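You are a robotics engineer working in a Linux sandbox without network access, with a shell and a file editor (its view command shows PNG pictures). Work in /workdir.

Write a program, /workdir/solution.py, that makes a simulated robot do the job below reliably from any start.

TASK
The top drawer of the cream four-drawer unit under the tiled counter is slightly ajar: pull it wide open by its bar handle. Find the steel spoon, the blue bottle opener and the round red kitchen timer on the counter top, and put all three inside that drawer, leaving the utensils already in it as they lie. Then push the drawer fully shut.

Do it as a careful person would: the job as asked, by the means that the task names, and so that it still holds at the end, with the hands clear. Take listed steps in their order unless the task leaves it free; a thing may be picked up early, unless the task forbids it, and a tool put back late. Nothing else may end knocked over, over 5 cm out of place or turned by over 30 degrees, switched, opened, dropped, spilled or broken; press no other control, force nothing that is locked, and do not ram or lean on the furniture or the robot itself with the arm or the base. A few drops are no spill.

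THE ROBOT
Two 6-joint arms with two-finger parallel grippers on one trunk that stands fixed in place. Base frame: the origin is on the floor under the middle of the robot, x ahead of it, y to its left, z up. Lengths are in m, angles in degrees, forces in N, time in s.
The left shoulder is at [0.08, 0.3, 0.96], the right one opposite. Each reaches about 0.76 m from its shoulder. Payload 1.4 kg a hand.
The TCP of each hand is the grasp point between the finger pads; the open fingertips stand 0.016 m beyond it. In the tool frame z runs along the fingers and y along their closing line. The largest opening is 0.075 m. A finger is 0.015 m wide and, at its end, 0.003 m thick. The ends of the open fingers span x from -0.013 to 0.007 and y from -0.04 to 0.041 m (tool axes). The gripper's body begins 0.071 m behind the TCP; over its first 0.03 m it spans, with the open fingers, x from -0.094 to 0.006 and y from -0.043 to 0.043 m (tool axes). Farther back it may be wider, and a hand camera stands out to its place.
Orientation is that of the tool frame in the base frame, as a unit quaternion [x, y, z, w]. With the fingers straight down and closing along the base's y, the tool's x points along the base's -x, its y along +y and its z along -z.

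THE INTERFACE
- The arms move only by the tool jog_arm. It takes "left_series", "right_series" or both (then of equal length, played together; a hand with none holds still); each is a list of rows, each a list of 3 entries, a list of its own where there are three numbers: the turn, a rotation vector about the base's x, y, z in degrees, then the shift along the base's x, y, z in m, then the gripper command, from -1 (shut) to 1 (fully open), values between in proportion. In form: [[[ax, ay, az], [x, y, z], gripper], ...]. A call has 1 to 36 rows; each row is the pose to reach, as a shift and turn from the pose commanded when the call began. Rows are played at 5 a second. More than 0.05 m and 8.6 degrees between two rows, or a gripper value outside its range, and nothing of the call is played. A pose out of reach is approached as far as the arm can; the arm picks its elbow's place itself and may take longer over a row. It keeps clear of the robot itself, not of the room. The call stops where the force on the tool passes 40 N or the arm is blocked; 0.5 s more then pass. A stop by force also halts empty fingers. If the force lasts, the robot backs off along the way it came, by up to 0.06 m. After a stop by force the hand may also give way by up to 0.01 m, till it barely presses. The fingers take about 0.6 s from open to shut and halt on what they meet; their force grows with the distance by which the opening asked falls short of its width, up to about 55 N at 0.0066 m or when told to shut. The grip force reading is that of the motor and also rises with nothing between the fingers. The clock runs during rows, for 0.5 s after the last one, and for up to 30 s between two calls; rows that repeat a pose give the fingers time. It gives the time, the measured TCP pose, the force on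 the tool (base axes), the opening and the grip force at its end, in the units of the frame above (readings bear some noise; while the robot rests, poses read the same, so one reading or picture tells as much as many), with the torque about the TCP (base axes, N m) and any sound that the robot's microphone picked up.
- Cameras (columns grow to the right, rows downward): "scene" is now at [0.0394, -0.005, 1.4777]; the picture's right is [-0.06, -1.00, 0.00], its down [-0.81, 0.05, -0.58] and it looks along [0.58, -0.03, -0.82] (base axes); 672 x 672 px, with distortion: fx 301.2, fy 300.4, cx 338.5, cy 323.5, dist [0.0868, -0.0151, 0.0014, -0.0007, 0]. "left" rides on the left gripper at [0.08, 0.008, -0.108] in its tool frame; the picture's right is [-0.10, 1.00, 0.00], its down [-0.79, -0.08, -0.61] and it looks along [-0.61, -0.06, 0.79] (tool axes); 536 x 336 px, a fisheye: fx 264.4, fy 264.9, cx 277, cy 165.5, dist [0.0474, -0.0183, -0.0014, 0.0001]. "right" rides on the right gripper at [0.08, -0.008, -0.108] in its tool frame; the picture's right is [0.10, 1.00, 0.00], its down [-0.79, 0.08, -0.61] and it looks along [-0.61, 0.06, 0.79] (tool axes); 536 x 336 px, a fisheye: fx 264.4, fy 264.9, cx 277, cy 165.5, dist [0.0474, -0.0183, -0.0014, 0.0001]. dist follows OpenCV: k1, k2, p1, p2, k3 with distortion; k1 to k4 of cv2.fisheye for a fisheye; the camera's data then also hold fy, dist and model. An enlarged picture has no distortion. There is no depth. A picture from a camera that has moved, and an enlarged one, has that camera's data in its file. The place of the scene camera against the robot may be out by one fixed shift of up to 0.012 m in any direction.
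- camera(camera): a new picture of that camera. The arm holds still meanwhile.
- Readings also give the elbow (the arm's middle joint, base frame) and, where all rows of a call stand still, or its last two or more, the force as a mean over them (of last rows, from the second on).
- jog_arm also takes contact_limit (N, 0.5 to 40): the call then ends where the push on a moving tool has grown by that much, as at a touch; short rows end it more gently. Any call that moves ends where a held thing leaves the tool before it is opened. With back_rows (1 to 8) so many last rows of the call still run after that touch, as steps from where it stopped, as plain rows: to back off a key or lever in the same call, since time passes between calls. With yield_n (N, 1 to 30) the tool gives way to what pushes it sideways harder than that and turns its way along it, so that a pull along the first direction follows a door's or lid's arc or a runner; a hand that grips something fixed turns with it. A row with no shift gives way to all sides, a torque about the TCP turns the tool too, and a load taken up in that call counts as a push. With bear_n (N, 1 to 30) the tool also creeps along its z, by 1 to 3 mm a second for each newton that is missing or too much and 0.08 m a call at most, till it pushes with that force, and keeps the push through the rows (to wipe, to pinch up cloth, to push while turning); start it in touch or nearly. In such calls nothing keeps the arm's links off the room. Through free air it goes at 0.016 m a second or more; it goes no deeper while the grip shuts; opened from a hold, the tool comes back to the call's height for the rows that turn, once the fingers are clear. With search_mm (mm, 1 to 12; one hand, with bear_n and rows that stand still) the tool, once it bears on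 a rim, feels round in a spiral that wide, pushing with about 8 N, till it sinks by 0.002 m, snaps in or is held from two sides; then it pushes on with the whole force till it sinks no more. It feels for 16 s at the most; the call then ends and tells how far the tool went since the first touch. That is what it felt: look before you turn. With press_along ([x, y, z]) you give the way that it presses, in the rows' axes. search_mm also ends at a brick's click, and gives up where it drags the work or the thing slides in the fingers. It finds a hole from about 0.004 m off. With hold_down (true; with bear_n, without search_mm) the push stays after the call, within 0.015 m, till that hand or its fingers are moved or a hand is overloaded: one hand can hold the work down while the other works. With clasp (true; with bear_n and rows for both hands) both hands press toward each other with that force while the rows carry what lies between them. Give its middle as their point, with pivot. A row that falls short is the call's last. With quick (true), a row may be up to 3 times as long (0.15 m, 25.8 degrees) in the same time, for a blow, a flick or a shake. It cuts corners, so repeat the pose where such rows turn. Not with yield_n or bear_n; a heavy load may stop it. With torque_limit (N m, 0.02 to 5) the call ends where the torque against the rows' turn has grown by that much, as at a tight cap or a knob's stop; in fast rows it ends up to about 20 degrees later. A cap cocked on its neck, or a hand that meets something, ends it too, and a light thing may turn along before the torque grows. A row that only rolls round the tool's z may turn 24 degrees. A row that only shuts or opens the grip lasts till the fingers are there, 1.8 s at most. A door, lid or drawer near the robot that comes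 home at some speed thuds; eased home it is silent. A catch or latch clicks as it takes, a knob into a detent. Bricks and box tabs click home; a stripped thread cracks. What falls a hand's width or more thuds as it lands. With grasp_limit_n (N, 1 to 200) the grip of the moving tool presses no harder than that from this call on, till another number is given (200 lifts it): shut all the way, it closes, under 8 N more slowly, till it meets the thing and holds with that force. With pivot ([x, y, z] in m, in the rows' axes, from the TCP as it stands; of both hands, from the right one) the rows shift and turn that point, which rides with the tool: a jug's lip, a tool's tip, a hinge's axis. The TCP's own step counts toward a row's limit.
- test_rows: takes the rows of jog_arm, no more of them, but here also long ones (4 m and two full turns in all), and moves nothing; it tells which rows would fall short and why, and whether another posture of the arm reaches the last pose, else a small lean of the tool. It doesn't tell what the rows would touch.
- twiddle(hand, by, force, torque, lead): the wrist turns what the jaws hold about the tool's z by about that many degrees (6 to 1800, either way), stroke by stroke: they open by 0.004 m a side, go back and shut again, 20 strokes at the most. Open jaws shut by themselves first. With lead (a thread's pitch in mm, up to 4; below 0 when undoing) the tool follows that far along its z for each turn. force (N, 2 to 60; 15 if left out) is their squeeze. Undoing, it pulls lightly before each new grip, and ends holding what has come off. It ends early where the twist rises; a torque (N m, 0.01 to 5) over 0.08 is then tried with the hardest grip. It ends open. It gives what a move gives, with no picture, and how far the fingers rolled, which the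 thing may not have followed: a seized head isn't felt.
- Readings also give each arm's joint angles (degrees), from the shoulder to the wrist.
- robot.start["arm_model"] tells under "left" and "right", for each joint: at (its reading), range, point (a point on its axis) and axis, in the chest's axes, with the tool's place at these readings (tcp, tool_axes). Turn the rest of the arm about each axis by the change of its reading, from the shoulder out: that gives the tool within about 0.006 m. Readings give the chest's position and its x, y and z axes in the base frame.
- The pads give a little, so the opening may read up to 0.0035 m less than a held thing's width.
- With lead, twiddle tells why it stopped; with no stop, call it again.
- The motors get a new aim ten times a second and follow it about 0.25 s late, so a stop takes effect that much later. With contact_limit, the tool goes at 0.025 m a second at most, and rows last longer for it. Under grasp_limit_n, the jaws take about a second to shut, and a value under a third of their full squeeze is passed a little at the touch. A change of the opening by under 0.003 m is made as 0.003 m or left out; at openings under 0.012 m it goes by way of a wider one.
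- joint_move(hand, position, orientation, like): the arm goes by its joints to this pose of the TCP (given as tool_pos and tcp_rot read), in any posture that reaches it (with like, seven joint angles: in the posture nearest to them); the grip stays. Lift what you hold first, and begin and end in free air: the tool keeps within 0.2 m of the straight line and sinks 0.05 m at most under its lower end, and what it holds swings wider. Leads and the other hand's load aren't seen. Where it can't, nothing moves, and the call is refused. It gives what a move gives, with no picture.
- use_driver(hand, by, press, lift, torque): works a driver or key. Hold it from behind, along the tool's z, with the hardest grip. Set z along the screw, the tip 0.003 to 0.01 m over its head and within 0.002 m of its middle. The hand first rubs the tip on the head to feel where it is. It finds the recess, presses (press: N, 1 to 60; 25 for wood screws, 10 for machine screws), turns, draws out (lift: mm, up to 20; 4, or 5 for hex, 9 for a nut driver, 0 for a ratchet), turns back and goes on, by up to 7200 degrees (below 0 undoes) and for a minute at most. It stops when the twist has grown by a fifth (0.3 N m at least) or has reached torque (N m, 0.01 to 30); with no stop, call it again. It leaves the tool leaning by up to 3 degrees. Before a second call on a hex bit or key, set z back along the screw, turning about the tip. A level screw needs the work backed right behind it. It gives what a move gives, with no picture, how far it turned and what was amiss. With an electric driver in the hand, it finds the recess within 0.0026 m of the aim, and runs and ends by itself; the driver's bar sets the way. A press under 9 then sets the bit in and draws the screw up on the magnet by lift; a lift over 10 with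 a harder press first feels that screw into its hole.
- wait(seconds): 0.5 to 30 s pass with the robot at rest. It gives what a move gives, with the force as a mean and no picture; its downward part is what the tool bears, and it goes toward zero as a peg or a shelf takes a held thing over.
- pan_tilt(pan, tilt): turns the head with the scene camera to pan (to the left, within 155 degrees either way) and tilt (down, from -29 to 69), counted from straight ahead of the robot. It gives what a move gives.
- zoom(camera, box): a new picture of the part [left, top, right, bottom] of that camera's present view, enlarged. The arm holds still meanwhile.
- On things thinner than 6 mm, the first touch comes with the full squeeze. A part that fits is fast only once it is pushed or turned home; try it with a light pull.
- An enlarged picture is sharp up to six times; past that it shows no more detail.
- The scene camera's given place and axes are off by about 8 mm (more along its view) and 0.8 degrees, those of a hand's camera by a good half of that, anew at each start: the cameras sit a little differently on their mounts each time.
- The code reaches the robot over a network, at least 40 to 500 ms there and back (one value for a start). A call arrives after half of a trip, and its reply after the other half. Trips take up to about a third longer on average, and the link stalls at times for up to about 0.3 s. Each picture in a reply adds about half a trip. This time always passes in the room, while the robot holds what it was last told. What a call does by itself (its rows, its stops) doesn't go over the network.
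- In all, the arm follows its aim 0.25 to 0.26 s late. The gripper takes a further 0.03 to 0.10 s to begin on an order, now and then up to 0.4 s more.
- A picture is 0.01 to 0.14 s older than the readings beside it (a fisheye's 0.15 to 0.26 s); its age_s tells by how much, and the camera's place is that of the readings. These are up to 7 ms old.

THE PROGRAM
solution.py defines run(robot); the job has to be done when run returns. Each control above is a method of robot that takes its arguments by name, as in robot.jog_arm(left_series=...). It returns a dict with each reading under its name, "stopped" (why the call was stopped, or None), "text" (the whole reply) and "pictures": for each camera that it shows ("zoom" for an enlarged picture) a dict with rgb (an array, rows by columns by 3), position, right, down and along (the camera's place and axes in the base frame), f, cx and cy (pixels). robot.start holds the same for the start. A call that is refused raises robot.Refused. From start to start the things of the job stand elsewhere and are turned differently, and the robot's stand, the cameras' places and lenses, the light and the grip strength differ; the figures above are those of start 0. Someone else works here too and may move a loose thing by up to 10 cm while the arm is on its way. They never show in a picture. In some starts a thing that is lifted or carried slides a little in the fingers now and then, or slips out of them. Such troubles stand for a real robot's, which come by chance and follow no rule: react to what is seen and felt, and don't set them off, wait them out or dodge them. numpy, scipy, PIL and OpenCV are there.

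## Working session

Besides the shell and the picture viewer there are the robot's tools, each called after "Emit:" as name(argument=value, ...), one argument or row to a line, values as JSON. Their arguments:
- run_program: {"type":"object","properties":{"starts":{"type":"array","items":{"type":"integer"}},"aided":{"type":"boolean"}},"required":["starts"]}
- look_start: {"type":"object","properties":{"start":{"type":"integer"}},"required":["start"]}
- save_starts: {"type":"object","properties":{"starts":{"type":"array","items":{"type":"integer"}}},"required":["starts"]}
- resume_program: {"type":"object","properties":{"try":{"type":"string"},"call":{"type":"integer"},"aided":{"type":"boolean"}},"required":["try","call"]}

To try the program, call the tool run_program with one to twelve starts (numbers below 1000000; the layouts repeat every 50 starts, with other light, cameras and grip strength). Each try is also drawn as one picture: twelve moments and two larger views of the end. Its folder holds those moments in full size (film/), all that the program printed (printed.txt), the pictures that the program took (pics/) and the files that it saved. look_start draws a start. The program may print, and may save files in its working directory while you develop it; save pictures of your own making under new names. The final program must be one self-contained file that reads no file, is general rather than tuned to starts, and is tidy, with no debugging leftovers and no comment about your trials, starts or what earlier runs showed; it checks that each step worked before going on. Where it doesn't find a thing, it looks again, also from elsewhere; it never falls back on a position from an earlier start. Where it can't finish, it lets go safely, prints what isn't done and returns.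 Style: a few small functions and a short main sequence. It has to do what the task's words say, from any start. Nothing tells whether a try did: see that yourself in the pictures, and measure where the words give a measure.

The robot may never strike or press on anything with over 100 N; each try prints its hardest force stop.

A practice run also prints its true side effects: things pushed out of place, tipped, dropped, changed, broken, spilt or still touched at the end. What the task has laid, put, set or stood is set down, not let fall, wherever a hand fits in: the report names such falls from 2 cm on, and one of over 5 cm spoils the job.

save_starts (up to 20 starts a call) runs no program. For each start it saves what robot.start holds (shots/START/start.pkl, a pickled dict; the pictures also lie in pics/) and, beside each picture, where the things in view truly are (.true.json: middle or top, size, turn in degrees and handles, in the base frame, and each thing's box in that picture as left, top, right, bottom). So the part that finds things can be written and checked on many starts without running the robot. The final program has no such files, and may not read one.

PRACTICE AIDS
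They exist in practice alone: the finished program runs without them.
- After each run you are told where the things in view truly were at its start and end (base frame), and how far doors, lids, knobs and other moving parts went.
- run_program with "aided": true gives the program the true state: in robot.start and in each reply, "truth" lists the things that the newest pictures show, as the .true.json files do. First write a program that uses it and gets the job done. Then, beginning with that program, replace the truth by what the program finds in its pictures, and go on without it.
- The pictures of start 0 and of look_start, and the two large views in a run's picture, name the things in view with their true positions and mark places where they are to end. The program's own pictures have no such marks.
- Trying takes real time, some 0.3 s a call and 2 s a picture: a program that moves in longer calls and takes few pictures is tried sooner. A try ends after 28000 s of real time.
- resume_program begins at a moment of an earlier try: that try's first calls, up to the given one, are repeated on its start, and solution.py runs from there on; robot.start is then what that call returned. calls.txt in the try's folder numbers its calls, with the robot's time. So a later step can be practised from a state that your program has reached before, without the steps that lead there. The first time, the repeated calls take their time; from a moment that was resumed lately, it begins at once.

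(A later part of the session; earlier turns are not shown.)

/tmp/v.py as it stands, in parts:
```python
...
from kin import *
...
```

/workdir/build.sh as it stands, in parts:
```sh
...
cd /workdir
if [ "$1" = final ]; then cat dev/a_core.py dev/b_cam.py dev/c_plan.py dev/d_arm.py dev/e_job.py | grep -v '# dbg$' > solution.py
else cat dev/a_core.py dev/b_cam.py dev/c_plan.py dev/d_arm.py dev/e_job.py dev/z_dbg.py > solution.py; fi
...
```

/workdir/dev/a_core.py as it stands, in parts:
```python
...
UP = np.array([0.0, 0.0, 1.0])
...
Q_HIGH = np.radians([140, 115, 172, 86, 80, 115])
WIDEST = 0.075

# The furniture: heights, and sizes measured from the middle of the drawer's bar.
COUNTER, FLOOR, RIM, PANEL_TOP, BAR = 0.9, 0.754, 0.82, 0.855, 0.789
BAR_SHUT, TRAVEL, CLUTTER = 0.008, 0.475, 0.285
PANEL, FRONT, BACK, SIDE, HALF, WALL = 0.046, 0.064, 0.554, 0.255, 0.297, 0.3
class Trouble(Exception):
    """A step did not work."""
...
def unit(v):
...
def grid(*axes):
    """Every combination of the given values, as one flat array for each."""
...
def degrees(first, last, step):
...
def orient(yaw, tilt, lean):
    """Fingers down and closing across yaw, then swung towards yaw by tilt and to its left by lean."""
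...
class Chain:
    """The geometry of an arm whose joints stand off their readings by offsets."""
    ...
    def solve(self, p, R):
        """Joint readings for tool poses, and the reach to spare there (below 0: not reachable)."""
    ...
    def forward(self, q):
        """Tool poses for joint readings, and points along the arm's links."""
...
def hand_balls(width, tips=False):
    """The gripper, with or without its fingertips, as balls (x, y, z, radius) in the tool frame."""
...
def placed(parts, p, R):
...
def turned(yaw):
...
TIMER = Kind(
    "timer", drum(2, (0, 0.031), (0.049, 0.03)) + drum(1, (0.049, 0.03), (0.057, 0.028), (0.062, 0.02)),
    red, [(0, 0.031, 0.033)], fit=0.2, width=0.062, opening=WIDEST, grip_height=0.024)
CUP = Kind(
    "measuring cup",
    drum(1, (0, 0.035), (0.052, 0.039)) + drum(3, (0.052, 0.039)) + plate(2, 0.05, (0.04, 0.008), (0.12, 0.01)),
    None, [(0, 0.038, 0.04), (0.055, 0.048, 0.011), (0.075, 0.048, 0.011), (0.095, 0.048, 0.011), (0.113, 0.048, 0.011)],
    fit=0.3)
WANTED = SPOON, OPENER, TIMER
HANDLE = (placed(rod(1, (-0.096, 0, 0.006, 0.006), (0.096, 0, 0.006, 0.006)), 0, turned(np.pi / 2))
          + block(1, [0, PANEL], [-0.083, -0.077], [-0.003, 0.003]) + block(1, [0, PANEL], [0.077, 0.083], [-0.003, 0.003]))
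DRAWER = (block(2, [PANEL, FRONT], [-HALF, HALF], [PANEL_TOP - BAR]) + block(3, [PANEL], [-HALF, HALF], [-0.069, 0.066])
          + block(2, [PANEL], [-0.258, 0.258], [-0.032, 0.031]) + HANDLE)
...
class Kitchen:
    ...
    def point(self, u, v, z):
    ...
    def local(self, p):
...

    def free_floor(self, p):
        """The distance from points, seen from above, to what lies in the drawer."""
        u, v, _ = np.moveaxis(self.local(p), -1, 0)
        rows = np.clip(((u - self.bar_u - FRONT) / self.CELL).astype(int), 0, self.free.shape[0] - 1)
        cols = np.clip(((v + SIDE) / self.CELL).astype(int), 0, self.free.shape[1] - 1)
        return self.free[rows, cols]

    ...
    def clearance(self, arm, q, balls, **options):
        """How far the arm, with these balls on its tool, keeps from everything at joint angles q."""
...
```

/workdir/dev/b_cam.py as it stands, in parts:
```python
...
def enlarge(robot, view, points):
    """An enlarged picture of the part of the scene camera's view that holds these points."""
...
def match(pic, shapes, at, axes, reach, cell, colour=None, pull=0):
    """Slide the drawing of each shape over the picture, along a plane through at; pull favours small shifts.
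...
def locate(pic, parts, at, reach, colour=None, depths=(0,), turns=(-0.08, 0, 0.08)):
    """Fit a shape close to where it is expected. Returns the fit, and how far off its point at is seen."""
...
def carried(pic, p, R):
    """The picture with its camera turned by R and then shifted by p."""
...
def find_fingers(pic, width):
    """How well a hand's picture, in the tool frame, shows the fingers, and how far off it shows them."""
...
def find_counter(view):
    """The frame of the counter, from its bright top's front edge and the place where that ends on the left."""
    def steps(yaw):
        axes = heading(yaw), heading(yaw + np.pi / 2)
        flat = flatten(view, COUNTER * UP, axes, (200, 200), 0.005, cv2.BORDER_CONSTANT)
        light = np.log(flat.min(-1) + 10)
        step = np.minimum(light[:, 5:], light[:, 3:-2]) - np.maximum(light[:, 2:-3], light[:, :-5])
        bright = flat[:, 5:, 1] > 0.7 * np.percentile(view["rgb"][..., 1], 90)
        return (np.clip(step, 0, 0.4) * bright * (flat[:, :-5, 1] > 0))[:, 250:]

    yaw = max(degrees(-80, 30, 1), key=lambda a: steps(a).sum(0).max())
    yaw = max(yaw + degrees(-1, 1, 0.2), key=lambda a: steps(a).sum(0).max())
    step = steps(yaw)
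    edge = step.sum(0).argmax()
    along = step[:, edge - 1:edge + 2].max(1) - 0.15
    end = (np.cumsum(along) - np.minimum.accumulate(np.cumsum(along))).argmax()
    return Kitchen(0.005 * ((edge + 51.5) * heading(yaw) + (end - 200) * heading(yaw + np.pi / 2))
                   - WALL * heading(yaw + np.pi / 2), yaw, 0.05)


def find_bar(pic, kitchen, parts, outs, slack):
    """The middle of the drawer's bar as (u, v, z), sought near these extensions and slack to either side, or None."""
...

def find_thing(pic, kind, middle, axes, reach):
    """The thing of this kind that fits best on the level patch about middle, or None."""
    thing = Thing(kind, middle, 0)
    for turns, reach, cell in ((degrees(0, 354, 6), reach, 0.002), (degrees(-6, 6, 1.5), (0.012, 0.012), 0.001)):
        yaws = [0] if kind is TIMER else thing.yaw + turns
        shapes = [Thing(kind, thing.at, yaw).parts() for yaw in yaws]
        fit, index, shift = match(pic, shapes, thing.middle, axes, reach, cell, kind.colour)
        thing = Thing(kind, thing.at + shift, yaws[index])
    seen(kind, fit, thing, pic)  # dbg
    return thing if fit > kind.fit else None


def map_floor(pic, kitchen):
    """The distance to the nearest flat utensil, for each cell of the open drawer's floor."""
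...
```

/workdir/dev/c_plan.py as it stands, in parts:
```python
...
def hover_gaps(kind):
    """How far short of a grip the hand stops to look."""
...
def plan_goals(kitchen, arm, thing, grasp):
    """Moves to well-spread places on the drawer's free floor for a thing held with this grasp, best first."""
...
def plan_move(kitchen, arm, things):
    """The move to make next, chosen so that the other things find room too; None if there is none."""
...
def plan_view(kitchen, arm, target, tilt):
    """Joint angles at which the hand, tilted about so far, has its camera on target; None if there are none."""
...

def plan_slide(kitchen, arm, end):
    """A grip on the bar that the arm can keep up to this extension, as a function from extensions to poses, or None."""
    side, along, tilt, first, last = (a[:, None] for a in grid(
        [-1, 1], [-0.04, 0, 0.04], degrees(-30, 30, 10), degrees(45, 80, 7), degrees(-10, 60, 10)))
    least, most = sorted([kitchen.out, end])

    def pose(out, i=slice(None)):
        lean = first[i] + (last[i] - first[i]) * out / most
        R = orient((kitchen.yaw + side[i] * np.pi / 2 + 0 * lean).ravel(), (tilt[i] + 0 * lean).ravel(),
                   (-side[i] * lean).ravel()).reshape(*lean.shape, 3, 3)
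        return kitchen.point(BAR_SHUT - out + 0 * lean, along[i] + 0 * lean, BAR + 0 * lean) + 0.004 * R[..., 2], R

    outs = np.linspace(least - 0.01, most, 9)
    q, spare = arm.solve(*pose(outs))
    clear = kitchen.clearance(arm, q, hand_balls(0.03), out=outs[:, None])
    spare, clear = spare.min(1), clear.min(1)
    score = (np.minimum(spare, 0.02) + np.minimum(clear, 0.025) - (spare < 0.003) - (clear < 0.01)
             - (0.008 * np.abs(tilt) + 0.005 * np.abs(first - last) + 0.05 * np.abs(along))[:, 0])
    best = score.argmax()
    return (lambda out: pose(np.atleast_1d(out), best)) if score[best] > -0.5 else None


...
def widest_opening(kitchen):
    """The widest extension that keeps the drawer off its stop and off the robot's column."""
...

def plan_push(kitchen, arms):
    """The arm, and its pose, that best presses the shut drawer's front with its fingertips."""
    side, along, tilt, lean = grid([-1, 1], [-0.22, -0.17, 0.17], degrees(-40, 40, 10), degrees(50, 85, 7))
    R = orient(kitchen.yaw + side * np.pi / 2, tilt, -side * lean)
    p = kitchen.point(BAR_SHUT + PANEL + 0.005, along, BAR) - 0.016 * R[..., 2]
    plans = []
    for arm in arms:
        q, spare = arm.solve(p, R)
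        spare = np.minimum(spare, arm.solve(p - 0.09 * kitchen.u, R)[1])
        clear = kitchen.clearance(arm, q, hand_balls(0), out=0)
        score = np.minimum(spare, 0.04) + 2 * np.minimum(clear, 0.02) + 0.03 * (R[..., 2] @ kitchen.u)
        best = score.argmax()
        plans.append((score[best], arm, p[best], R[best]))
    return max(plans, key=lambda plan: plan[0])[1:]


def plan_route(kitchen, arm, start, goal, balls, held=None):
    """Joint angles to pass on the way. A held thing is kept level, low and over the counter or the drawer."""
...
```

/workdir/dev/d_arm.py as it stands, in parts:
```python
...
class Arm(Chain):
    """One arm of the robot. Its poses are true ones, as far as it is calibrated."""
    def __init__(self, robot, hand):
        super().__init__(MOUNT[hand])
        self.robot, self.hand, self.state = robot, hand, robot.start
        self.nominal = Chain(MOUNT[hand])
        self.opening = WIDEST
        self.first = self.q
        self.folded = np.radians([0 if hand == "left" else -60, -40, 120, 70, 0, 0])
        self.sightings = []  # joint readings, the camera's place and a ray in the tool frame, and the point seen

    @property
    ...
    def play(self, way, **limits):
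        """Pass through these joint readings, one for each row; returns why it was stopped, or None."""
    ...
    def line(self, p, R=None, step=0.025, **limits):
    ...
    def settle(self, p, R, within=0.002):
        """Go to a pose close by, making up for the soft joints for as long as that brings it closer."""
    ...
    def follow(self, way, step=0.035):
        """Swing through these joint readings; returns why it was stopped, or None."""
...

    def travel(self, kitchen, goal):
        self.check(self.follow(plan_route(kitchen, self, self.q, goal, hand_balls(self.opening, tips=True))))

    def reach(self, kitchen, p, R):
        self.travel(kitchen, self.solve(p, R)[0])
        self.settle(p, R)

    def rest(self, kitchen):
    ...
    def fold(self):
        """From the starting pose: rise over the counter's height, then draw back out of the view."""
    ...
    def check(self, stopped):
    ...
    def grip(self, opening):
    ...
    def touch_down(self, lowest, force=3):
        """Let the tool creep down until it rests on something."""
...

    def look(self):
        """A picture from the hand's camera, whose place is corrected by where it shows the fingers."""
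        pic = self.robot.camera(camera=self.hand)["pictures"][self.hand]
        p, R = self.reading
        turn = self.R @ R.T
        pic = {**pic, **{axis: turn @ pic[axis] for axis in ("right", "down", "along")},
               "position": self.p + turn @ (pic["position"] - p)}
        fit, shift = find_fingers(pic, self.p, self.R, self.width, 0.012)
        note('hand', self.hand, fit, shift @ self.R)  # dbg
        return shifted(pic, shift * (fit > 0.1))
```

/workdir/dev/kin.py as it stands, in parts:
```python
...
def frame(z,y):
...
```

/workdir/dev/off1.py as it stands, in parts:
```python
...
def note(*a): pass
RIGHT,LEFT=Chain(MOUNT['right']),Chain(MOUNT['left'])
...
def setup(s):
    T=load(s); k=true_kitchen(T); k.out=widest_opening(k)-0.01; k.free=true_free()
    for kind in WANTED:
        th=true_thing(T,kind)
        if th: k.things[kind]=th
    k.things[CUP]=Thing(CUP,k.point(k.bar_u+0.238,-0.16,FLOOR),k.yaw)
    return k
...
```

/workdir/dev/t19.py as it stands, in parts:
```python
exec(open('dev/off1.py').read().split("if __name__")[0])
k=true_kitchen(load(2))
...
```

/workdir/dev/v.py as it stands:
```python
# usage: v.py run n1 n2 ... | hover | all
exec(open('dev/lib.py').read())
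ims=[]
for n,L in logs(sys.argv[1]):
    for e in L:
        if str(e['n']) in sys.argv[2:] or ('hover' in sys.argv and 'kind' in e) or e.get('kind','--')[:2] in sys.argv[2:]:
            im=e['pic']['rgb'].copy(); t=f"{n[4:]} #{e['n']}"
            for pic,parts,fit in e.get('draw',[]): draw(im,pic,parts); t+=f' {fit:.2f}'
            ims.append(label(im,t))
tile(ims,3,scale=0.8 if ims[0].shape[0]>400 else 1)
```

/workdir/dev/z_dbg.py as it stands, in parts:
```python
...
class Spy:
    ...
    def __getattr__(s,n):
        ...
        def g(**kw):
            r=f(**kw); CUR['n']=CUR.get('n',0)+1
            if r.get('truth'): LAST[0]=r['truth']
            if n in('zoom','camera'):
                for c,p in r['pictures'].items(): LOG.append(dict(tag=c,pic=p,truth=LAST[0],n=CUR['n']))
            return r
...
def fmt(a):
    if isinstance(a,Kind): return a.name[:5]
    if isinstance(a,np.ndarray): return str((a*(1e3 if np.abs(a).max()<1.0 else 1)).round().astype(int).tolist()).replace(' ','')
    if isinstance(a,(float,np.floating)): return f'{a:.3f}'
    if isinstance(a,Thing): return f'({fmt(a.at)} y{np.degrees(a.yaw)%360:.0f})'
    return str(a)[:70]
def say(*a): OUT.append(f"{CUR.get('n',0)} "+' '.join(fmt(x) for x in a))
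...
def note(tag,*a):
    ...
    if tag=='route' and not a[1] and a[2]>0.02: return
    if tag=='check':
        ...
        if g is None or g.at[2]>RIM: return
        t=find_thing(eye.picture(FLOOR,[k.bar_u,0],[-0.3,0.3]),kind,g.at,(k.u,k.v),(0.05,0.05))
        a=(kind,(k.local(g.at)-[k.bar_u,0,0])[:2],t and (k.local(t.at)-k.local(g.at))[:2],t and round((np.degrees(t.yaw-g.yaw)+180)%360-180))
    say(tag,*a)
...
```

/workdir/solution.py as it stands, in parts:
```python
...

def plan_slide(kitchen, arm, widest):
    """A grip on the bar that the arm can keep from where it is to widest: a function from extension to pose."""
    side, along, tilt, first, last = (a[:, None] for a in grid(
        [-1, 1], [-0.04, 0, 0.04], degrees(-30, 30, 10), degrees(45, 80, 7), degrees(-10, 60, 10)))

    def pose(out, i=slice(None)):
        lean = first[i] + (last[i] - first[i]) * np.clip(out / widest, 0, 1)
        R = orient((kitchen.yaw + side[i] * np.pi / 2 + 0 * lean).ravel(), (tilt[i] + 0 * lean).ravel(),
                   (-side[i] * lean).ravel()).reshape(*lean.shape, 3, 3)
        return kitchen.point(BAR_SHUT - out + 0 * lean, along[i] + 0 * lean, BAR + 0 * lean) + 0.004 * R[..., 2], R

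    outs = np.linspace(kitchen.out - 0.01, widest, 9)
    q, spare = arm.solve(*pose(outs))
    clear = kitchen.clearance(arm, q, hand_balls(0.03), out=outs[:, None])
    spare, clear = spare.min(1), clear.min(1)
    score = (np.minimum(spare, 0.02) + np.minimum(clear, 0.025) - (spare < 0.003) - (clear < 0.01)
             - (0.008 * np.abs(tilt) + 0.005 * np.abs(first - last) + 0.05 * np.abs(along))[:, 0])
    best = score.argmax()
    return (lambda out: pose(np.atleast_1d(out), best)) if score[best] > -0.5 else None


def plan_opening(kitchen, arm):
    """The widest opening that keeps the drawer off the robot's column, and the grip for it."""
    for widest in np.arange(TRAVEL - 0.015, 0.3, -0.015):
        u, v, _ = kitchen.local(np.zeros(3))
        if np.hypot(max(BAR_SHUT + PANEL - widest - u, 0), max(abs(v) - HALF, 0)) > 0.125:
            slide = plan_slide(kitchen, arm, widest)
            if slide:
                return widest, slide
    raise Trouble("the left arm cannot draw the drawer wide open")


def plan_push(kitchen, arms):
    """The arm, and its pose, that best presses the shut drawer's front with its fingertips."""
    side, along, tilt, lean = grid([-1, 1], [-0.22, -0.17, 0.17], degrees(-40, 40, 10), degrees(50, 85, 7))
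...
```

```bash
cd /workdir && python - <<'E'
s=open('dev/c_plan.py').read()
i=s.index('def plan_slide'); j=s.index('def plan_push')
s=s[:i]+'''def plan_slide(kitchen, arm, widest):
    """A grip on the bar that the arm can keep from ajar to widest, as a function from extensions to poses, or None."""
    side, along, tilt, first, last = (a[:, None] for a in grid(
        [-1, 1], [-0.04, 0, 0.04], degrees(-30, 30, 10), degrees(45, 80, 7), degrees(-10, 60, 5)))

    def pose(out, i=slice(None)):
        lean = first[i] + (last[i] - first[i]) * np.clip(out / widest, 0, 1)
        zero = np.zeros_like(lean)
        R = orient((kitchen.yaw + side[i] * np.pi / 2 + zero).ravel(), (tilt[i] + zero).ravel(),
                   (-side[i] * lean).ravel()).reshape(*lean.shape, 3, 3)
        return kitchen.point(BAR_SHUT - out + zero, along[i] + zero, BAR + zero) + 0.004 * R[..., 2], R

    outs = np.linspace(AJAR - 0.01, widest, 9)
    q, spare = arm.solve(*pose(outs))
    clear = kitchen.clearance(arm, q, hand_balls(0.03), out=outs[:, None])
    spare, clear = spare.min(1), clear.min(1)
    score = (np.minimum(spare, 0.02) + np.minimum(clear, 0.025) - (spare < 0.003) - (clear < 0.012)
             - (0.008 * np.abs(tilt) + 0.005 * np.abs(first - last) + 0.05 * np.abs(along))[:, 0])
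    best = score.argmax()
    return (lambda out: pose(np.atleast_1d(out), best)) if score[best] > -0.5 else None


def plan_opening(kitchen, arm):
    """The widest opening that keeps the drawer off its stop and off the robot's column, and the grip for it."""
    u, v, _ = kitchen.local(np.zeros(3))
    for widest in np.arange(TRAVEL - 0.015, 0.3, -0.01):
        if np.hypot(max(BAR_SHUT + PANEL - widest - u, 0), max(abs(v) - HALF, 0)) > 0.125:
            slide = plan_slide(kitchen, arm, widest)
            if slide:
                return widest, slide
    raise Trouble("the arm cannot draw the drawer wide open from where the robot stands")


'''+s[j:]
open('dev/c_plan.py','w').write(s)
s=open('dev/off1.py').read()
s=s.replace("k.out=widest_opening(k)-0.01;","k.out=plan_opening(k,LEFT)[0]-0.005;")
open('dev/off1.py','w').write(s)
s=open('dev/a_core.py').read()
s=s.replace("BAR_SHUT, TRAVEL, CLUTTER = 0.008, 0.475, 0.285","BAR_SHUT, AJAR, TRAVEL, CLUTTER = 0.008, 0.05, 0.475, 0.285")
open('dev/a_core.py','w').write(s)
s=open('dev/b_cam.py').read()
s=s.replace("np.pi / 2), yaw, 0.05)","np.pi / 2), yaw, AJAR)")
open('dev/b_cam.py','w').write(s)

s=open('dev/d_arm.py').read()
s=s.replace("        self.sightings = []  # joint readings, the camera's place and a ray in the tool frame, and the point seen\n",
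"        self.lens_fit, self.lens_error = 0.1, np.zeros(3)\n")
i=s.index('    def look(self)')
s=s[:i]+'''    def snap(self):
        """A picture from the hand's camera, in the tool frame. The open fingers in it tell how the camera sits."""
        self.play([self.q])
        p, R = self.reading
        pic = carried(self.robot.camera(camera=self.hand)["pictures"][self.hand], -p @ R, R.T)
        if self.opening >= 0.05:
            fit, shift = find_fingers(pic, self.width)
            note('hand', self.hand, fit, shift)  # dbg
            if fit > self.lens_fit:
                self.lens_fit, self.lens_error = fit, shift
        return pic

    def posed(self, pic, q):
        """A picture that was snapped at these joint readings, in the base frame."""
        p, R, _ = self.forward(q)
        return carried(pic, p - R @ self.lens_error, R)

    def look(self):
        return self.posed(self.snap(), self.q)

    def learn(self, q, eyes, rays, points):
        """Fit the joints' offsets and the mount so that these lines of sight, in the tool frame, meet their points."""
        def misses(x):
            chain = Chain(self.nominal.mount + x[6:], x[:6])
            p, R, _ = chain.forward(q)
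            off = np.cross(((points - p)[:, None] @ R)[:, 0] - eyes, rays)
            at_first = chain.forward(self.first)[0] - self.nominal.forward(self.first)[0]
            return np.r_[off.ravel() / 0.003, (x[:6] - USUAL_OFFSETS) / OFFSET_SPREAD, at_first / [0.015, 0.015, 0.003]]

        x = np.zeros(9)
        for loss in ("linear", "cauchy"):
            x = least_squares(misses, x, loss=loss, f_scale=2, x_scale=0.01).x
        note('learn', len(q), np.degrees(x[:6]).round(1).tolist(), x[6:], 0.003 * np.linalg.norm(misses(x)[:-9].reshape(-1, 3), axis=1))  # dbg
        self.mount, self.offsets = self.nominal.mount + x[6:], x[:6]
'''
s=s.replace('''    def travel(self, kitchen, goal):
        self.check(self.follow(plan_route(kitchen, self, self.q, goal, hand_balls(self.opening, tips=True))))
''','''    def travel(self, kitchen, goal):
        """Go round the furniture to these joint readings; after a stop, once more and slowly."""
        balls = hand_balls(self.opening, tips=True)
        if self.follow(plan_route(kitchen, self, self.q, goal, balls)):
            self.check(self.follow(plan_route(kitchen, self, self.q, goal, balls), step=0.012))
''')
open('dev/d_arm.py','w').write(s)
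s=open('dev/a_core.py').read()
s=s.replace("WIDEST = 0.075\n","USUAL_OFFSETS, OFFSET_SPREAD = np.radians([[0, 0.7, 0, 2, 0, 0], [1, 0.5, 0.3, 4, 1.5, 1]])  # of true from read angles\nWIDEST = 0.075\n")
open('dev/a_core.py','w').write(s)
E
cat > dev/e_job.py <<'E'


# ---------------------------------------------------------------- looking

class Eye:
    """The scene camera, and what it has shown of the kitchen."""
    GAZES = (-8, 52), (-28, 48), (8, 58)

    def __init__(self, robot):
        self.robot, self.gaze, self.view, self.kitchen = robot, None, None, None

    def gazes(self):
        """Turn the head to one direction after the other, for as long as the caller goes on looking."""
        for gaze in self.GAZES:
            if gaze != self.gaze:
                self.robot.pan_tilt(pan=gaze[0], tilt=gaze[1])
                self.gaze, self.view = gaze, self.robot.camera(camera="scene")["pictures"]["scene"]
            yield

    def picture(self, level, us, vs):
        return enlarge(self.robot, self.view, self.kitchen.point(*grid(us, vs, [level, COUNTER])))

    def find_kitchen(self):
        for _ in self.gazes():
            self.kitchen = find_counter(self.view)
            if self.sees_drawer():
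                return self.kitchen
        raise Trouble("the drawer was not found")

    def sees_drawer(self):
        kitchen = self.kitchen
        pic = self.picture(FLOOR, [-TRAVEL, 0.02], [-0.3, 0.3])
        bar = find_bar(pic, kitchen, DRAWER, np.arange(AJAR, TRAVEL, 0.07), 0.05)
        if bar is not None:
            kitchen.origin, kitchen.out = kitchen.point(0, bar[1], 0), BAR_SHUT - bar[0]
        return bar is not None

    def find_drawer(self):
        if not any(self.sees_drawer() for _ in self.gazes()):
            raise Trouble("the drawer was not found again")

    def sees_shut(self):
        for _ in self.gazes():
            bar = find_bar(self.picture(COUNTER, [-0.1, 0.06], [-0.2, 0.2]), self.kitchen, HANDLE, [0.02], 0.008)
            if bar is not None:
                return BAR_SHUT - bar[0] < 0.016
        return False

    def look_in_drawer(self, kinds):
        """Note where things of these kinds lie in the open drawer. Returns the picture."""
        kitchen = self.kitchen
        pic, depth = self.picture(FLOOR, [kitchen.bar_u, 0], [-0.3, 0.3]), -kitchen.bar_u - FRONT
        for kind in kinds:
            known = kitchen.things.get(kind)
            patch = (known.at, (0.04, 0.04)) if known else (kitchen.point(-depth / 2, 0, FLOOR), (depth / 2, SIDE))
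            kitchen.enter(find_thing(pic, kitchen, kind, *patch))
        return pic

    def map_drawer(self):
        self.kitchen.free = map_floor(self.look_in_drawer([CUP]), self.kitchen)

    def look_on_counter(self, kinds):
        """Note afresh where things of these kinds lie on the counter."""
        kitchen = self.kitchen
        kitchen.things = {kind: thing for kind, thing in kitchen.things.items() if kind not in kinds}
        for _ in self.gazes():
            for vs in ((-0.66, -0.04), (-0.3, 0.28)):
                pic = self.picture(COUNTER, [-0.02, 0.36], vs)
                for kind in kitchen.missing(kinds):
                    middle = kitchen.point(0.17, np.mean(vs), COUNTER)
                    kitchen.enter(find_thing(pic, kitchen, kind, middle, (0.17, np.ptp(vs) / 2)))
                if not kitchen.missing(kinds):
                    return


def look_by_hand(arm, kitchen, kinds):
    """Search the counter for missing things from above, with the hand's camera."""
    for v in np.arange(-0.55, 0.1, 0.15):
        middle = kitchen.point(0.15, v, COUNTER)
        q = plan_view(kitchen, arm, middle, 0.3)
        if q is not None and kitchen.missing(kinds):
            arm.travel(kitchen, q)
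            pic = arm.look()
            for kind in kitchen.missing(kinds):
                kitchen.enter(find_thing(pic, kitchen, kind, middle, (0.14, 0.12)))
    arm.rest(kitchen)


def calibrate(arm, kitchen):
    """Learn where the hand truly is, from where its camera shows the things that the scene camera has found."""
    views, sightings = [], []
    for thing in kitchen.things.values():
        for tilt in np.radians([40, 15, -10] if thing.kind is CUP else [35]):
            q = plan_view(kitchen, arm, thing.middle, tilt)
            if q is not None:
                arm.travel(kitchen, q)
                views.append((thing, arm.snap(), arm.q))
    arm.rest(kitchen)
    for thing, pic, q in views:
        pic, (p, R, _) = arm.posed(pic, q), arm.forward(q)
        fit, shift = locate(pic, thing.parts(), thing.middle, 0.06, thing.kind.colour)
        note('sight', thing.kind, fit, shift)  # dbg
        if fit > 0.2:
            eye = pic["position"]
            sightings.append((q, (eye - p) @ R, unit(thing.middle + shift - eye) @ R, thing.middle))
    if sightings:
        arm.learn(*map(np.array, zip(*sightings)))


# ---------------------------------------------------------------- the drawer

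def take_bar(arm, kitchen, p, R):
    """Grip the drawer's bar, which is expected at tool pose p, R."""
    across, along = R[:, 1], R[:, 2]
    bar = kitchen.point(kitchen.bar_u, 0, BAR)
    arm.opening = 0.05
    arm.reach(kitchen, p - 0.055 * along, R)
    for deeper in (0.004, 0.018, 0.032):
        fit, shift = locate(arm.look(), placed(HANDLE, bar, turned(kitchen.yaw)), bar, 0.035, pale)
        aim = p + (fit > 0.04) * (shift @ across) * across
        arm.settle(aim - 0.04 * along, R)
        arm.line(aim + deeper * along, R, step=0.008)
        arm.grip(0)
        note('bar grip', fit, shift @ R, arm.width, (arm.p - p) @ R)  # dbg
        if 0.006 < arm.width < 0.018:
            return
        arm.grip(0.05)
        arm.line(p - 0.055 * along, R)
    raise Trouble("the drawer's bar could not be gripped")


def slide_drawer(eye, arm, slide, out):
    """Take the bar, move the drawer towards this extension, let go and see where it has got to."""
    kitchen = eye.kitchen
    p, R = slide(kitchen.out)
    take_bar(arm, kitchen, p[0], R[0])
    offset = arm.p - p[0]
    p, R = slide(np.linspace(kitchen.out, out, int(abs(out - kitchen.out) / 0.013) + 2)[1:])
    if not arm.play(arm.solve(p + offset, R)[0]):
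        arm.settle(p[-1] + offset, R[-1], within=0.006)
    kitchen.out = out - (arm.p - p[-1] - offset) @ kitchen.u
    note('slid', out, kitchen.out, arm.width, arm.force)  # dbg
    arm.grip(0.035)
    arm.line(arm.p - 0.045 * arm.R[:, 2])
    arm.rest(kitchen)
    eye.find_drawer()


def open_drawer(eye, arm, slide, widest):
    for _ in range(3):
        slide_drawer(eye, arm, slide, widest)
        if eye.kitchen.out > widest - 0.035:
            return
    raise Trouble("the drawer did not come wide open")


def press_home(kitchen, arms):
    """Push the drawer's front with shut fingertips, gently, until it gives no more."""
    arm, p, R = plan_push(kitchen, arms)
    arm.opening = 0
    arm.reach(kitchen, p - (kitchen.out + 0.035) * kitchen.u, R)
    for limit in (16, 10, 10, 10, 10):
        before = arm.p
        stopped = arm.line(p + 0.04 * kitchen.u, R, step=0.005, contact_limit=limit)
        note('push', arm.hand, bool(stopped), (arm.p - p) @ kitchen.u, arm.force @ kitchen.u)  # dbg
        if not stopped or (arm.p - before) @ kitchen.u < 0.002:
            break
    arm.line(arm.p - 0.07 * kitchen.u, R)
    kitchen.out = 0.02
    arm.rest(kitchen)


def shut_drawer(eye, left, right, slide):
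    for _ in range(4):
        if eye.kitchen.out > AJAR + 0.04:
            slide_drawer(eye, left, slide, AJAR)
        if eye.kitchen.out <= AJAR + 0.04:
            press_home(eye.kitchen, (left, right))
            if eye.sees_shut():
                return
            eye.find_drawer()
    raise Trouble("the drawer did not go fully shut")


# ---------------------------------------------------------------- the things

def holds(arm, kind):
    return arm.opening == 0 and 0.4 * kind.width < arm.width < kind.width + 0.02


def pick(arm, kitchen, move, trust):
    """Look at a thing from close by, grip it and lift it a little."""
    thing, R = move.thing, move.grasp.R
    kind, along, shift = thing.kind, R[:, 2], np.zeros(3)
    p = thing.at + move.grasp.offset
    arm.opening = kind.opening
    arm.travel(kitchen, arm.solve(p - hover_gaps(kind)[0] * along, R)[0])
    for gap, reach in zip(hover_gaps(kind), (0.04, 0.015)):
        arm.settle(p + shift - gap * along, R)
        pic = arm.look()
        fit, change = locate(pic, placed(thing.parts(), shift, np.eye(3)), thing.middle + shift, reach, kind.colour,
                             (-0.008, -0.004, 0, 0.004, 0.008))
        note('hover', kind, fit, change @ R, pic, placed(thing.parts(), shift + change, np.eye(3)))  # dbg
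        shift += change
        if fit < kind.fit * trust or np.linalg.norm(shift) > 0.02 / trust:
            raise Trouble(f"the {kind.name} is no longer where it was seen")
    if kind is TIMER:
        arm.check(arm.line(p + shift, R, step=0.006, contact_limit=20))
        arm.settle(p + shift, R)
    else:
        arm.check(arm.line(p + shift + 0.012 * UP, R, step=0.01))
        arm.touch_down(p[2] - 0.02)
        arm.grip(kind.width + 0.014)
        arm.touch_down(p[2] - 0.02)
    arm.grip(0)
    note('grip', kind, arm.width, (arm.p - p - shift) @ R, arm.p[2] - p[2])  # dbg
    if holds(arm, kind):
        arm.line(arm.p + 0.025 * UP - 0.015 * along, step=0.012)
    if not holds(arm, kind):
        raise Trouble(f"the grip missed the {kind.name}")


def carry(arm, kitchen, move):
    """Bring the held thing to a place over its goal."""
    thing, grasp = move.thing, move.grasp
    held = thing.balls() - [*(thing.at + grasp.offset), 0]
    balls = np.r_[hand_balls(thing.kind.width), np.c_[held[:, :3] @ grasp.R, held[:, 3]]]
    for step in (0.025, 0.012):
        way = plan_route(kitchen, arm, arm.q, arm.solve(move.p + 0.07 * UP, move.R)[0], balls, thing.kind)
        stopped = arm.follow(way, step)
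        if not holds(arm, thing.kind):
            raise Trouble(f"the {thing.kind.name} has slipped out")
        if not stopped:
            break
    arm.check(stopped)
    arm.settle(move.p + 0.06 * UP, move.R)


def lower(arm, move):
    """Let the held thing down until it rests. Returns how far above the drawer's floor that is."""
    thing, grasp = move.thing, move.grasp
    pic, turn = arm.look(), arm.R @ grasp.R.T
    origin = arm.p - turn @ (thing.at + grasp.offset)
    parts = placed(thing.parts(), origin, turn)
    fit, slip = locate(pic, parts, origin + turn @ thing.middle, 0.025, thing.kind.colour, (-0.016, -0.008, 0, 0.008, 0.016))
    note('hover', thing.kind, fit, slip @ arm.R, pic, placed(parts, slip, np.eye(3)))  # dbg
    p = move.p - slip * (fit > 1)
    arm.settle(p + 0.025 * UP, move.R)
    arm.touch_down(p[2] - 0.03)
    note('put', thing.kind, arm.width, arm.p - p, move.goal)  # dbg
    return arm.p[2] - p[2]


def put(arm, kitchen, move):
    """Set the held thing down on its goal or, where it does not get down to the floor, on another."""
    tried = []
    while True:
        carry(arm, kitchen, move)
        tried.append(move.goal.at)
        if lower(arm, move) < 0.016 or len(tried) == 3:
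            break
        others = [other for other in plan_goals(kitchen, arm, move.thing, move.grasp)
                  if np.linalg.norm(tried - other.goal.at, axis=1).min() > 0.025]
        if not others:
            break
        arm.line(arm.p + 0.05 * UP, step=0.012)
        move = others[0]
    kitchen.enter(move.goal)


def let_go(arm, kitchen):
    """Open the fingers a little, with anything in them set down first, and take the arm out of the view."""
    if arm.opening == 0 and arm.width > 0.003:
        arm.touch_down(FLOOR - 0.01)
    across = arm.R[:, 1]
    arm.grip(max(arm.width + 0.014, arm.opening))
    arm.line(arm.p + 0.025 * unit(UP - across[2] * across), step=0.012)
    arm.line(arm.p + 0.06 * UP)
    arm.rest(kitchen)


def stow_things(eye, arm, waiting):
    """Put the things into the drawer one by one, and strike each off the waiting list."""
    kitchen, lifted, trust = eye.kitchen, set(), dict.fromkeys(WANTED, 1.0)
    for _ in range(12):
        eye.look_on_counter(waiting)
        eye.look_in_drawer([kind for kind in (CUP, *WANTED) if kind is CUP or kind in lifted and not kitchen.on_counter(kind)])
        if kitchen.missing(waiting):
            look_by_hand(arm, kitchen, waiting)
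        waiting[:] = [kind for kind in waiting if kind not in kitchen.things or kitchen.on_counter(kind)]
        move = plan_move(kitchen, arm, [kitchen.things[kind] for kind in waiting if kind in kitchen.things])
        if not move:
            break
        kind = move.thing.kind
        try:
            pick(arm, kitchen, move, trust[kind])
            lifted.add(kind)
            put(arm, kitchen, move)
            waiting.remove(kind)
        except Trouble as trouble:
            print(f"Trying again, as {trouble}.")
            trust[kind] *= 0.75
        let_go(arm, kitchen)
        note('check', eye, kind)  # dbg
        if not waiting:
            return
    if waiting:
        raise Trouble("not every thing could be found, reached and kept hold of")


def run(robot):
    eye, left, right = Eye(robot), Arm(robot, "left"), Arm(robot, "right")
    waiting = list(WANTED)
    try:
        left.fold()
        right.fold()
        kitchen = eye.find_kitchen()
        eye.look_on_counter(WANTED)
        widest, slide = plan_opening(kitchen, left)
        open_drawer(eye, left, slide, widest)
        eye.map_drawer()
        calibrate(right, kitchen)
        stow_things(eye, right, waiting)
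        shut_drawer(eye, left, right, slide)
    except (Trouble, robot.Refused) as trouble:
        print(f"Not done: {trouble}.")
E
python - <<'E'
s=open('/workdir/dev/a_core.py').read()
s=s.replace('''    def free_floor(self, p):''','''    def enter(self, thing):
        if thing:
            self.things[thing.kind] = thing

    def missing(self, kinds):
        return [kind for kind in kinds if kind not in self.things]

    def on_counter(self, kind):
        return kind in self.things and self.things[kind].at[2] > RIM

    def free_floor(self, p):''')
open('/workdir/dev/a_core.py','w').write(s)
s=open('/workdir/dev/b_cam.py').read()
s=s.replace("def find_thing(pic, kind, middle, axes, reach):","def find_thing(pic, kitchen, kind, middle, reach):").replace("match(pic, shapes, thing.middle, axes, reach,","match(pic, shapes, thing.middle, (kitchen.u, kitchen.v), reach,")
open('/workdir/dev/b_cam.py','w').write(s)
s=open('/workdir/dev/z_dbg.py').read()
s=s.replace("[-0.3,0.3]),kind,g.at,(k.u,k.v),(0.05,0.05))","[-0.3,0.3]),k,kind,g.at,(0.05,0.05))")
s=s.replace("            if r.get('truth')","            if r.get('stopped'): say('STOP',n,r['stopped'])\n            if r.get('truth')")
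s=s.replace("return str(a)[:70]","return str(a)[:90]")
open('/workdir/dev/z_dbg.py','w').write(s)
E
./build.sh
```

```text
1227 solution.py
```

Emit:
run_program(
  starts=[51],
)

```text
start 51: the program ran to its end; ended at 298 s after 184 calls; force stops 1, the hardest at 40 N; side effects: none; picture: runs/019_start51/film.png
truly, at the start (base frame, m): top drawer middle [0.86, -0.097, 0.772], slid to 0.05 (shut 0.0, open 0.475); bottle opener middle [0.58, -0.209, 0.912], turned -15.0 degrees; steel spoon middle [0.476, -0.378, 0.908], turned 121.0 degrees; kitchen timer middle [0.679, -0.17, 0.917], turned -135.0 degrees; dial middle [0.679, -0.17, 0.948], turned to 0.0 degrees (shut 0.0, open 355.0); hand towel middle [0.52, 0.588, 1.116], its own corners [[0.406, 0.678, 0.989], [0.609, 0.481, 0.992], [0.626, 0.504, 0.995], [0.43, 0.696, 0.999]], 7% lying open; left cupboard door middle [0.38, -0.367, 0.506], turned to 0.0 degrees (shut 0.0, open 108.0); blender lid middle [0.499, -0.64, 0.922], turned -135.0 degrees
truly, at the end (base frame, m): top drawer middle [0.896, -0.132, 0.772], slid to -0.0 (shut 0.0, open 0.475); hand towel middle [0.52, 0.588, 1.116], its own corners [[0.406, 0.678, 0.989], [0.609, 0.481, 0.992], [0.626, 0.504, 0.995], [0.43, 0.696, 0.999]], 7% lying open; blender lid middle [0.499, -0.64, 0.922], turned -135.0 degrees
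truly, parts that move: top drawer slides from 0 (shut) to 475 (open) mm: 50 at the start, -0 to 449.5 on the way, -0 at the end; dial turns from 0 (shut) to 355 (open) degrees: 0 at the start, 0 to 0 on the way, 0 at the end; left cupboard door turns from 0 (shut) to 108 (open) degrees: 0 at the start, 0 to 0 on the way, 0 at the end; second drawer slides from 0 (shut) to 475 (open) mm: 0 at the start, 0 to 0 on the way, 0 at the end; kitchen scale tare button slides from 0 (shut) to 2 (open) mm: -0 at the start, -0 to -0 on the way, -0 at the end; third drawer slides from 0 (shut) to 475 (open) mm: 0 at the start, 0 to 0 on the way, 0 at the end
Trying again, as the bottle opener has slipped out.
```

```bash
cd /workdir && cat runs/019_start51/notes.txt | cut -c1-170; python dev/v.py 019 hover
```

```text
7 bar 0.460 [-48,17,789]
8 seen spoon 0.484 ([462,-379,900] y120)
8 seen bottl 0.447 ([569,-214,900] y344)
8 seen timer 0.561 ([667,-176,900] y0)
12 hand left 0.208 [-2,2,-10]
16 bar grip 0.331 [1,-4,1] 0.012 [-1,-4,4]
18 slid 0.460 0.458 0.012 [4,-3,1]
22 bar 0.610 [-448,-2,789]
23 seen measu 0.641 ([453,72,754] y315)
26 hand right 0.272 [-14,8,10]
29 hand right 0.260 [-14,8,10]
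32 hand right 0.257 [-13,8,10]
35 hand right 0.227 [-15,8,12]
38 hand right 0.217 [-14,8,9]
39 sight spoon 0.544 [15,3,21]
39 sight bottl 0.391 [14,9,22]
39 sight timer 0.550 [9,11,24]
39 sight measu 0.411 [4,19,28]
39 sight measu 0.426 [5,23,19]
39 learn 5 [-0.2, 0.7, 0.0, 4.1, -0.3, 0.0] [8,-3,-2] [1,1,3,3,2]
40 seen spoon 0.497 ([462,-379,900] y120)
40 seen bottl 0.423 ([569,-214,900] y344)
40 seen timer 0.583 ([667,-176,900] y0)
41 seen measu 0.636 ([453,72,754] y315)
41 packing spoon t30 l0 c19 ([412,225,754] y234) bottl t30 l0 c19 ([383,129,754] y24) timer t56 l0 c19 ([468,191,754] y44)
48 hover spoon 0.599 [-4,5,7]
52 hover spoon 0.521 [4,-2,-7]
54 touch -0.014 [2,1,5]
55 touch 0.000 [2,0,6]
57 touch -0.000 [0,1,6]
58 grip spoon 0.007 [-1,3,2] -0.001
59 route right spoon 0.010
65 hover spoon 0.616 [-7,-4,5]
68 touch -0.011 [-9,-12,3]
69 touch -0.001 [-4,-6,5]
69 put spoon 0.007 [1,3,11] ([412,225,754] y234)
70 touch -0.005 [-2,-2,4]
75 seen spoon 0.671 ([423,227,754] y236)
75 check spoon [108,-83] [6,9] 1
76 seen bottl 0.421 ([569,-214,900] y344)
76 seen timer 0.584 ([668,-176,900] y0)
77 seen measu 0.637 ([453,72,754] y315)
77 seen spoon 0.674 ([423,227,754] y236)
77 packing bottl t20 l0 c21 ([366,124,754] y114) timer t44 l0 c23 ([463,196,754] y34)
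81 hover bottl 0.392 [-5,1,7]
85 hover bottl 0.414 [-3,0,7]
87 touch -0.003 [6,1,6]
89 touch -0.000 [8,2,6]
90 grip bottl 0.017 [-4,2,-7] -0.002
91 route right bottl 0.014
92 STOP jog_arm stopped in row 1 (right hand): the held thing left the tool; the commanded pose is now the
95 STOP jog_arm stopped in row 3 (right hand): the force on the tool passed its limit at 40 N (the reading
97 seen bottl 0.464 ([572,-216,900] y332)
97 seen timer 0.569 ([667,-176,900] y0)
98 seen measu 0.637 ([453,72,754] y315)
98 seen spoon 0.682 ([423,227,754] y236)
98 packing bottl t35 l-10 c17 ([562,-42,754] y44) timer t44 l0 c24 ([360,118,754] y44)
101 hover bottl 0.391 [-3,3,7]
105 hover bottl 0.290 [0,-1,0]
107 touch -0.012 [6,3,6]
108 touch -0.000 [6,3,7]
110 touch -0.000 [2,2,6]
111 grip bottl 0.018 [-2,2,1] -0.004
112 route right bottl 0.003
119 hover bottl 0.275 [3,3,12]
122 touch -0.021 [-3,-1,1]
123 touch -0.006 [-2,-1,4]
123 put bottl 0.018 [4,3,-3] ([562,-42,754] y44)
124 touch -0.001 [-3,-2,7]
127 route right None 0.017
129 seen bottl 0.422 ([569,-45,754] y46)
129 check bottl [404,-163] [7,3] 2
130 seen timer 0.581 ([667,-176,900] y0)
131 seen measu 0.636 ([453,72,754] y315)
131 seen spoon 0.679 ([423,227,754] y236)
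131 seen bottl 0.416 ([568,-44,754] y46)
131 packing timer t44 l0 c27 ([360,118,754] y44)
137 hand right 0.255 [-14,8,10]
137 hover timer 0.465 [2,-3,1]
143 hand right 0.288 [-13,8,10]
143 hover timer 0.443 [-2,3,3]
146 grip timer 0.061 [-1,0,0] -0.003
147 route right timer 0.011
152 hover timer 0.360 [-2,0,19]
155 touch -0.012 [0,-1,1]
156 touch -0.001 [-1,-2,3]
156 put timer 0.061 [4,8,13] ([360,118,754] y44)
157 touch -0.000 [-2,-2,5]
162 seen timer 0.645 ([373,128,754] y0)
162 check timer [148,-195] [2,16] -44
166 hand left 0.245 [0,2,-15]
171 bar grip 0.259 [3,-5,2] 0.012 [-4,-4,2]
173 slid 0.050 0.051 0.012 [-13,6,5]
177 bar 0.456 [-25,1,789]
177 route left None 0.004
180 STOP jog_arm stopped in row 14 (left hand): the force on the tool changed by as much as was asked; the 
180 push left True -0.008 0.426
181 STOP jog_arm stopped in row 2 (left hand): the force on the tool changed by as much as was asked; the c
181 push left True -0.007 1.977
182 route left None 0.015
184 bar 0.476 [9,-1,789]
```

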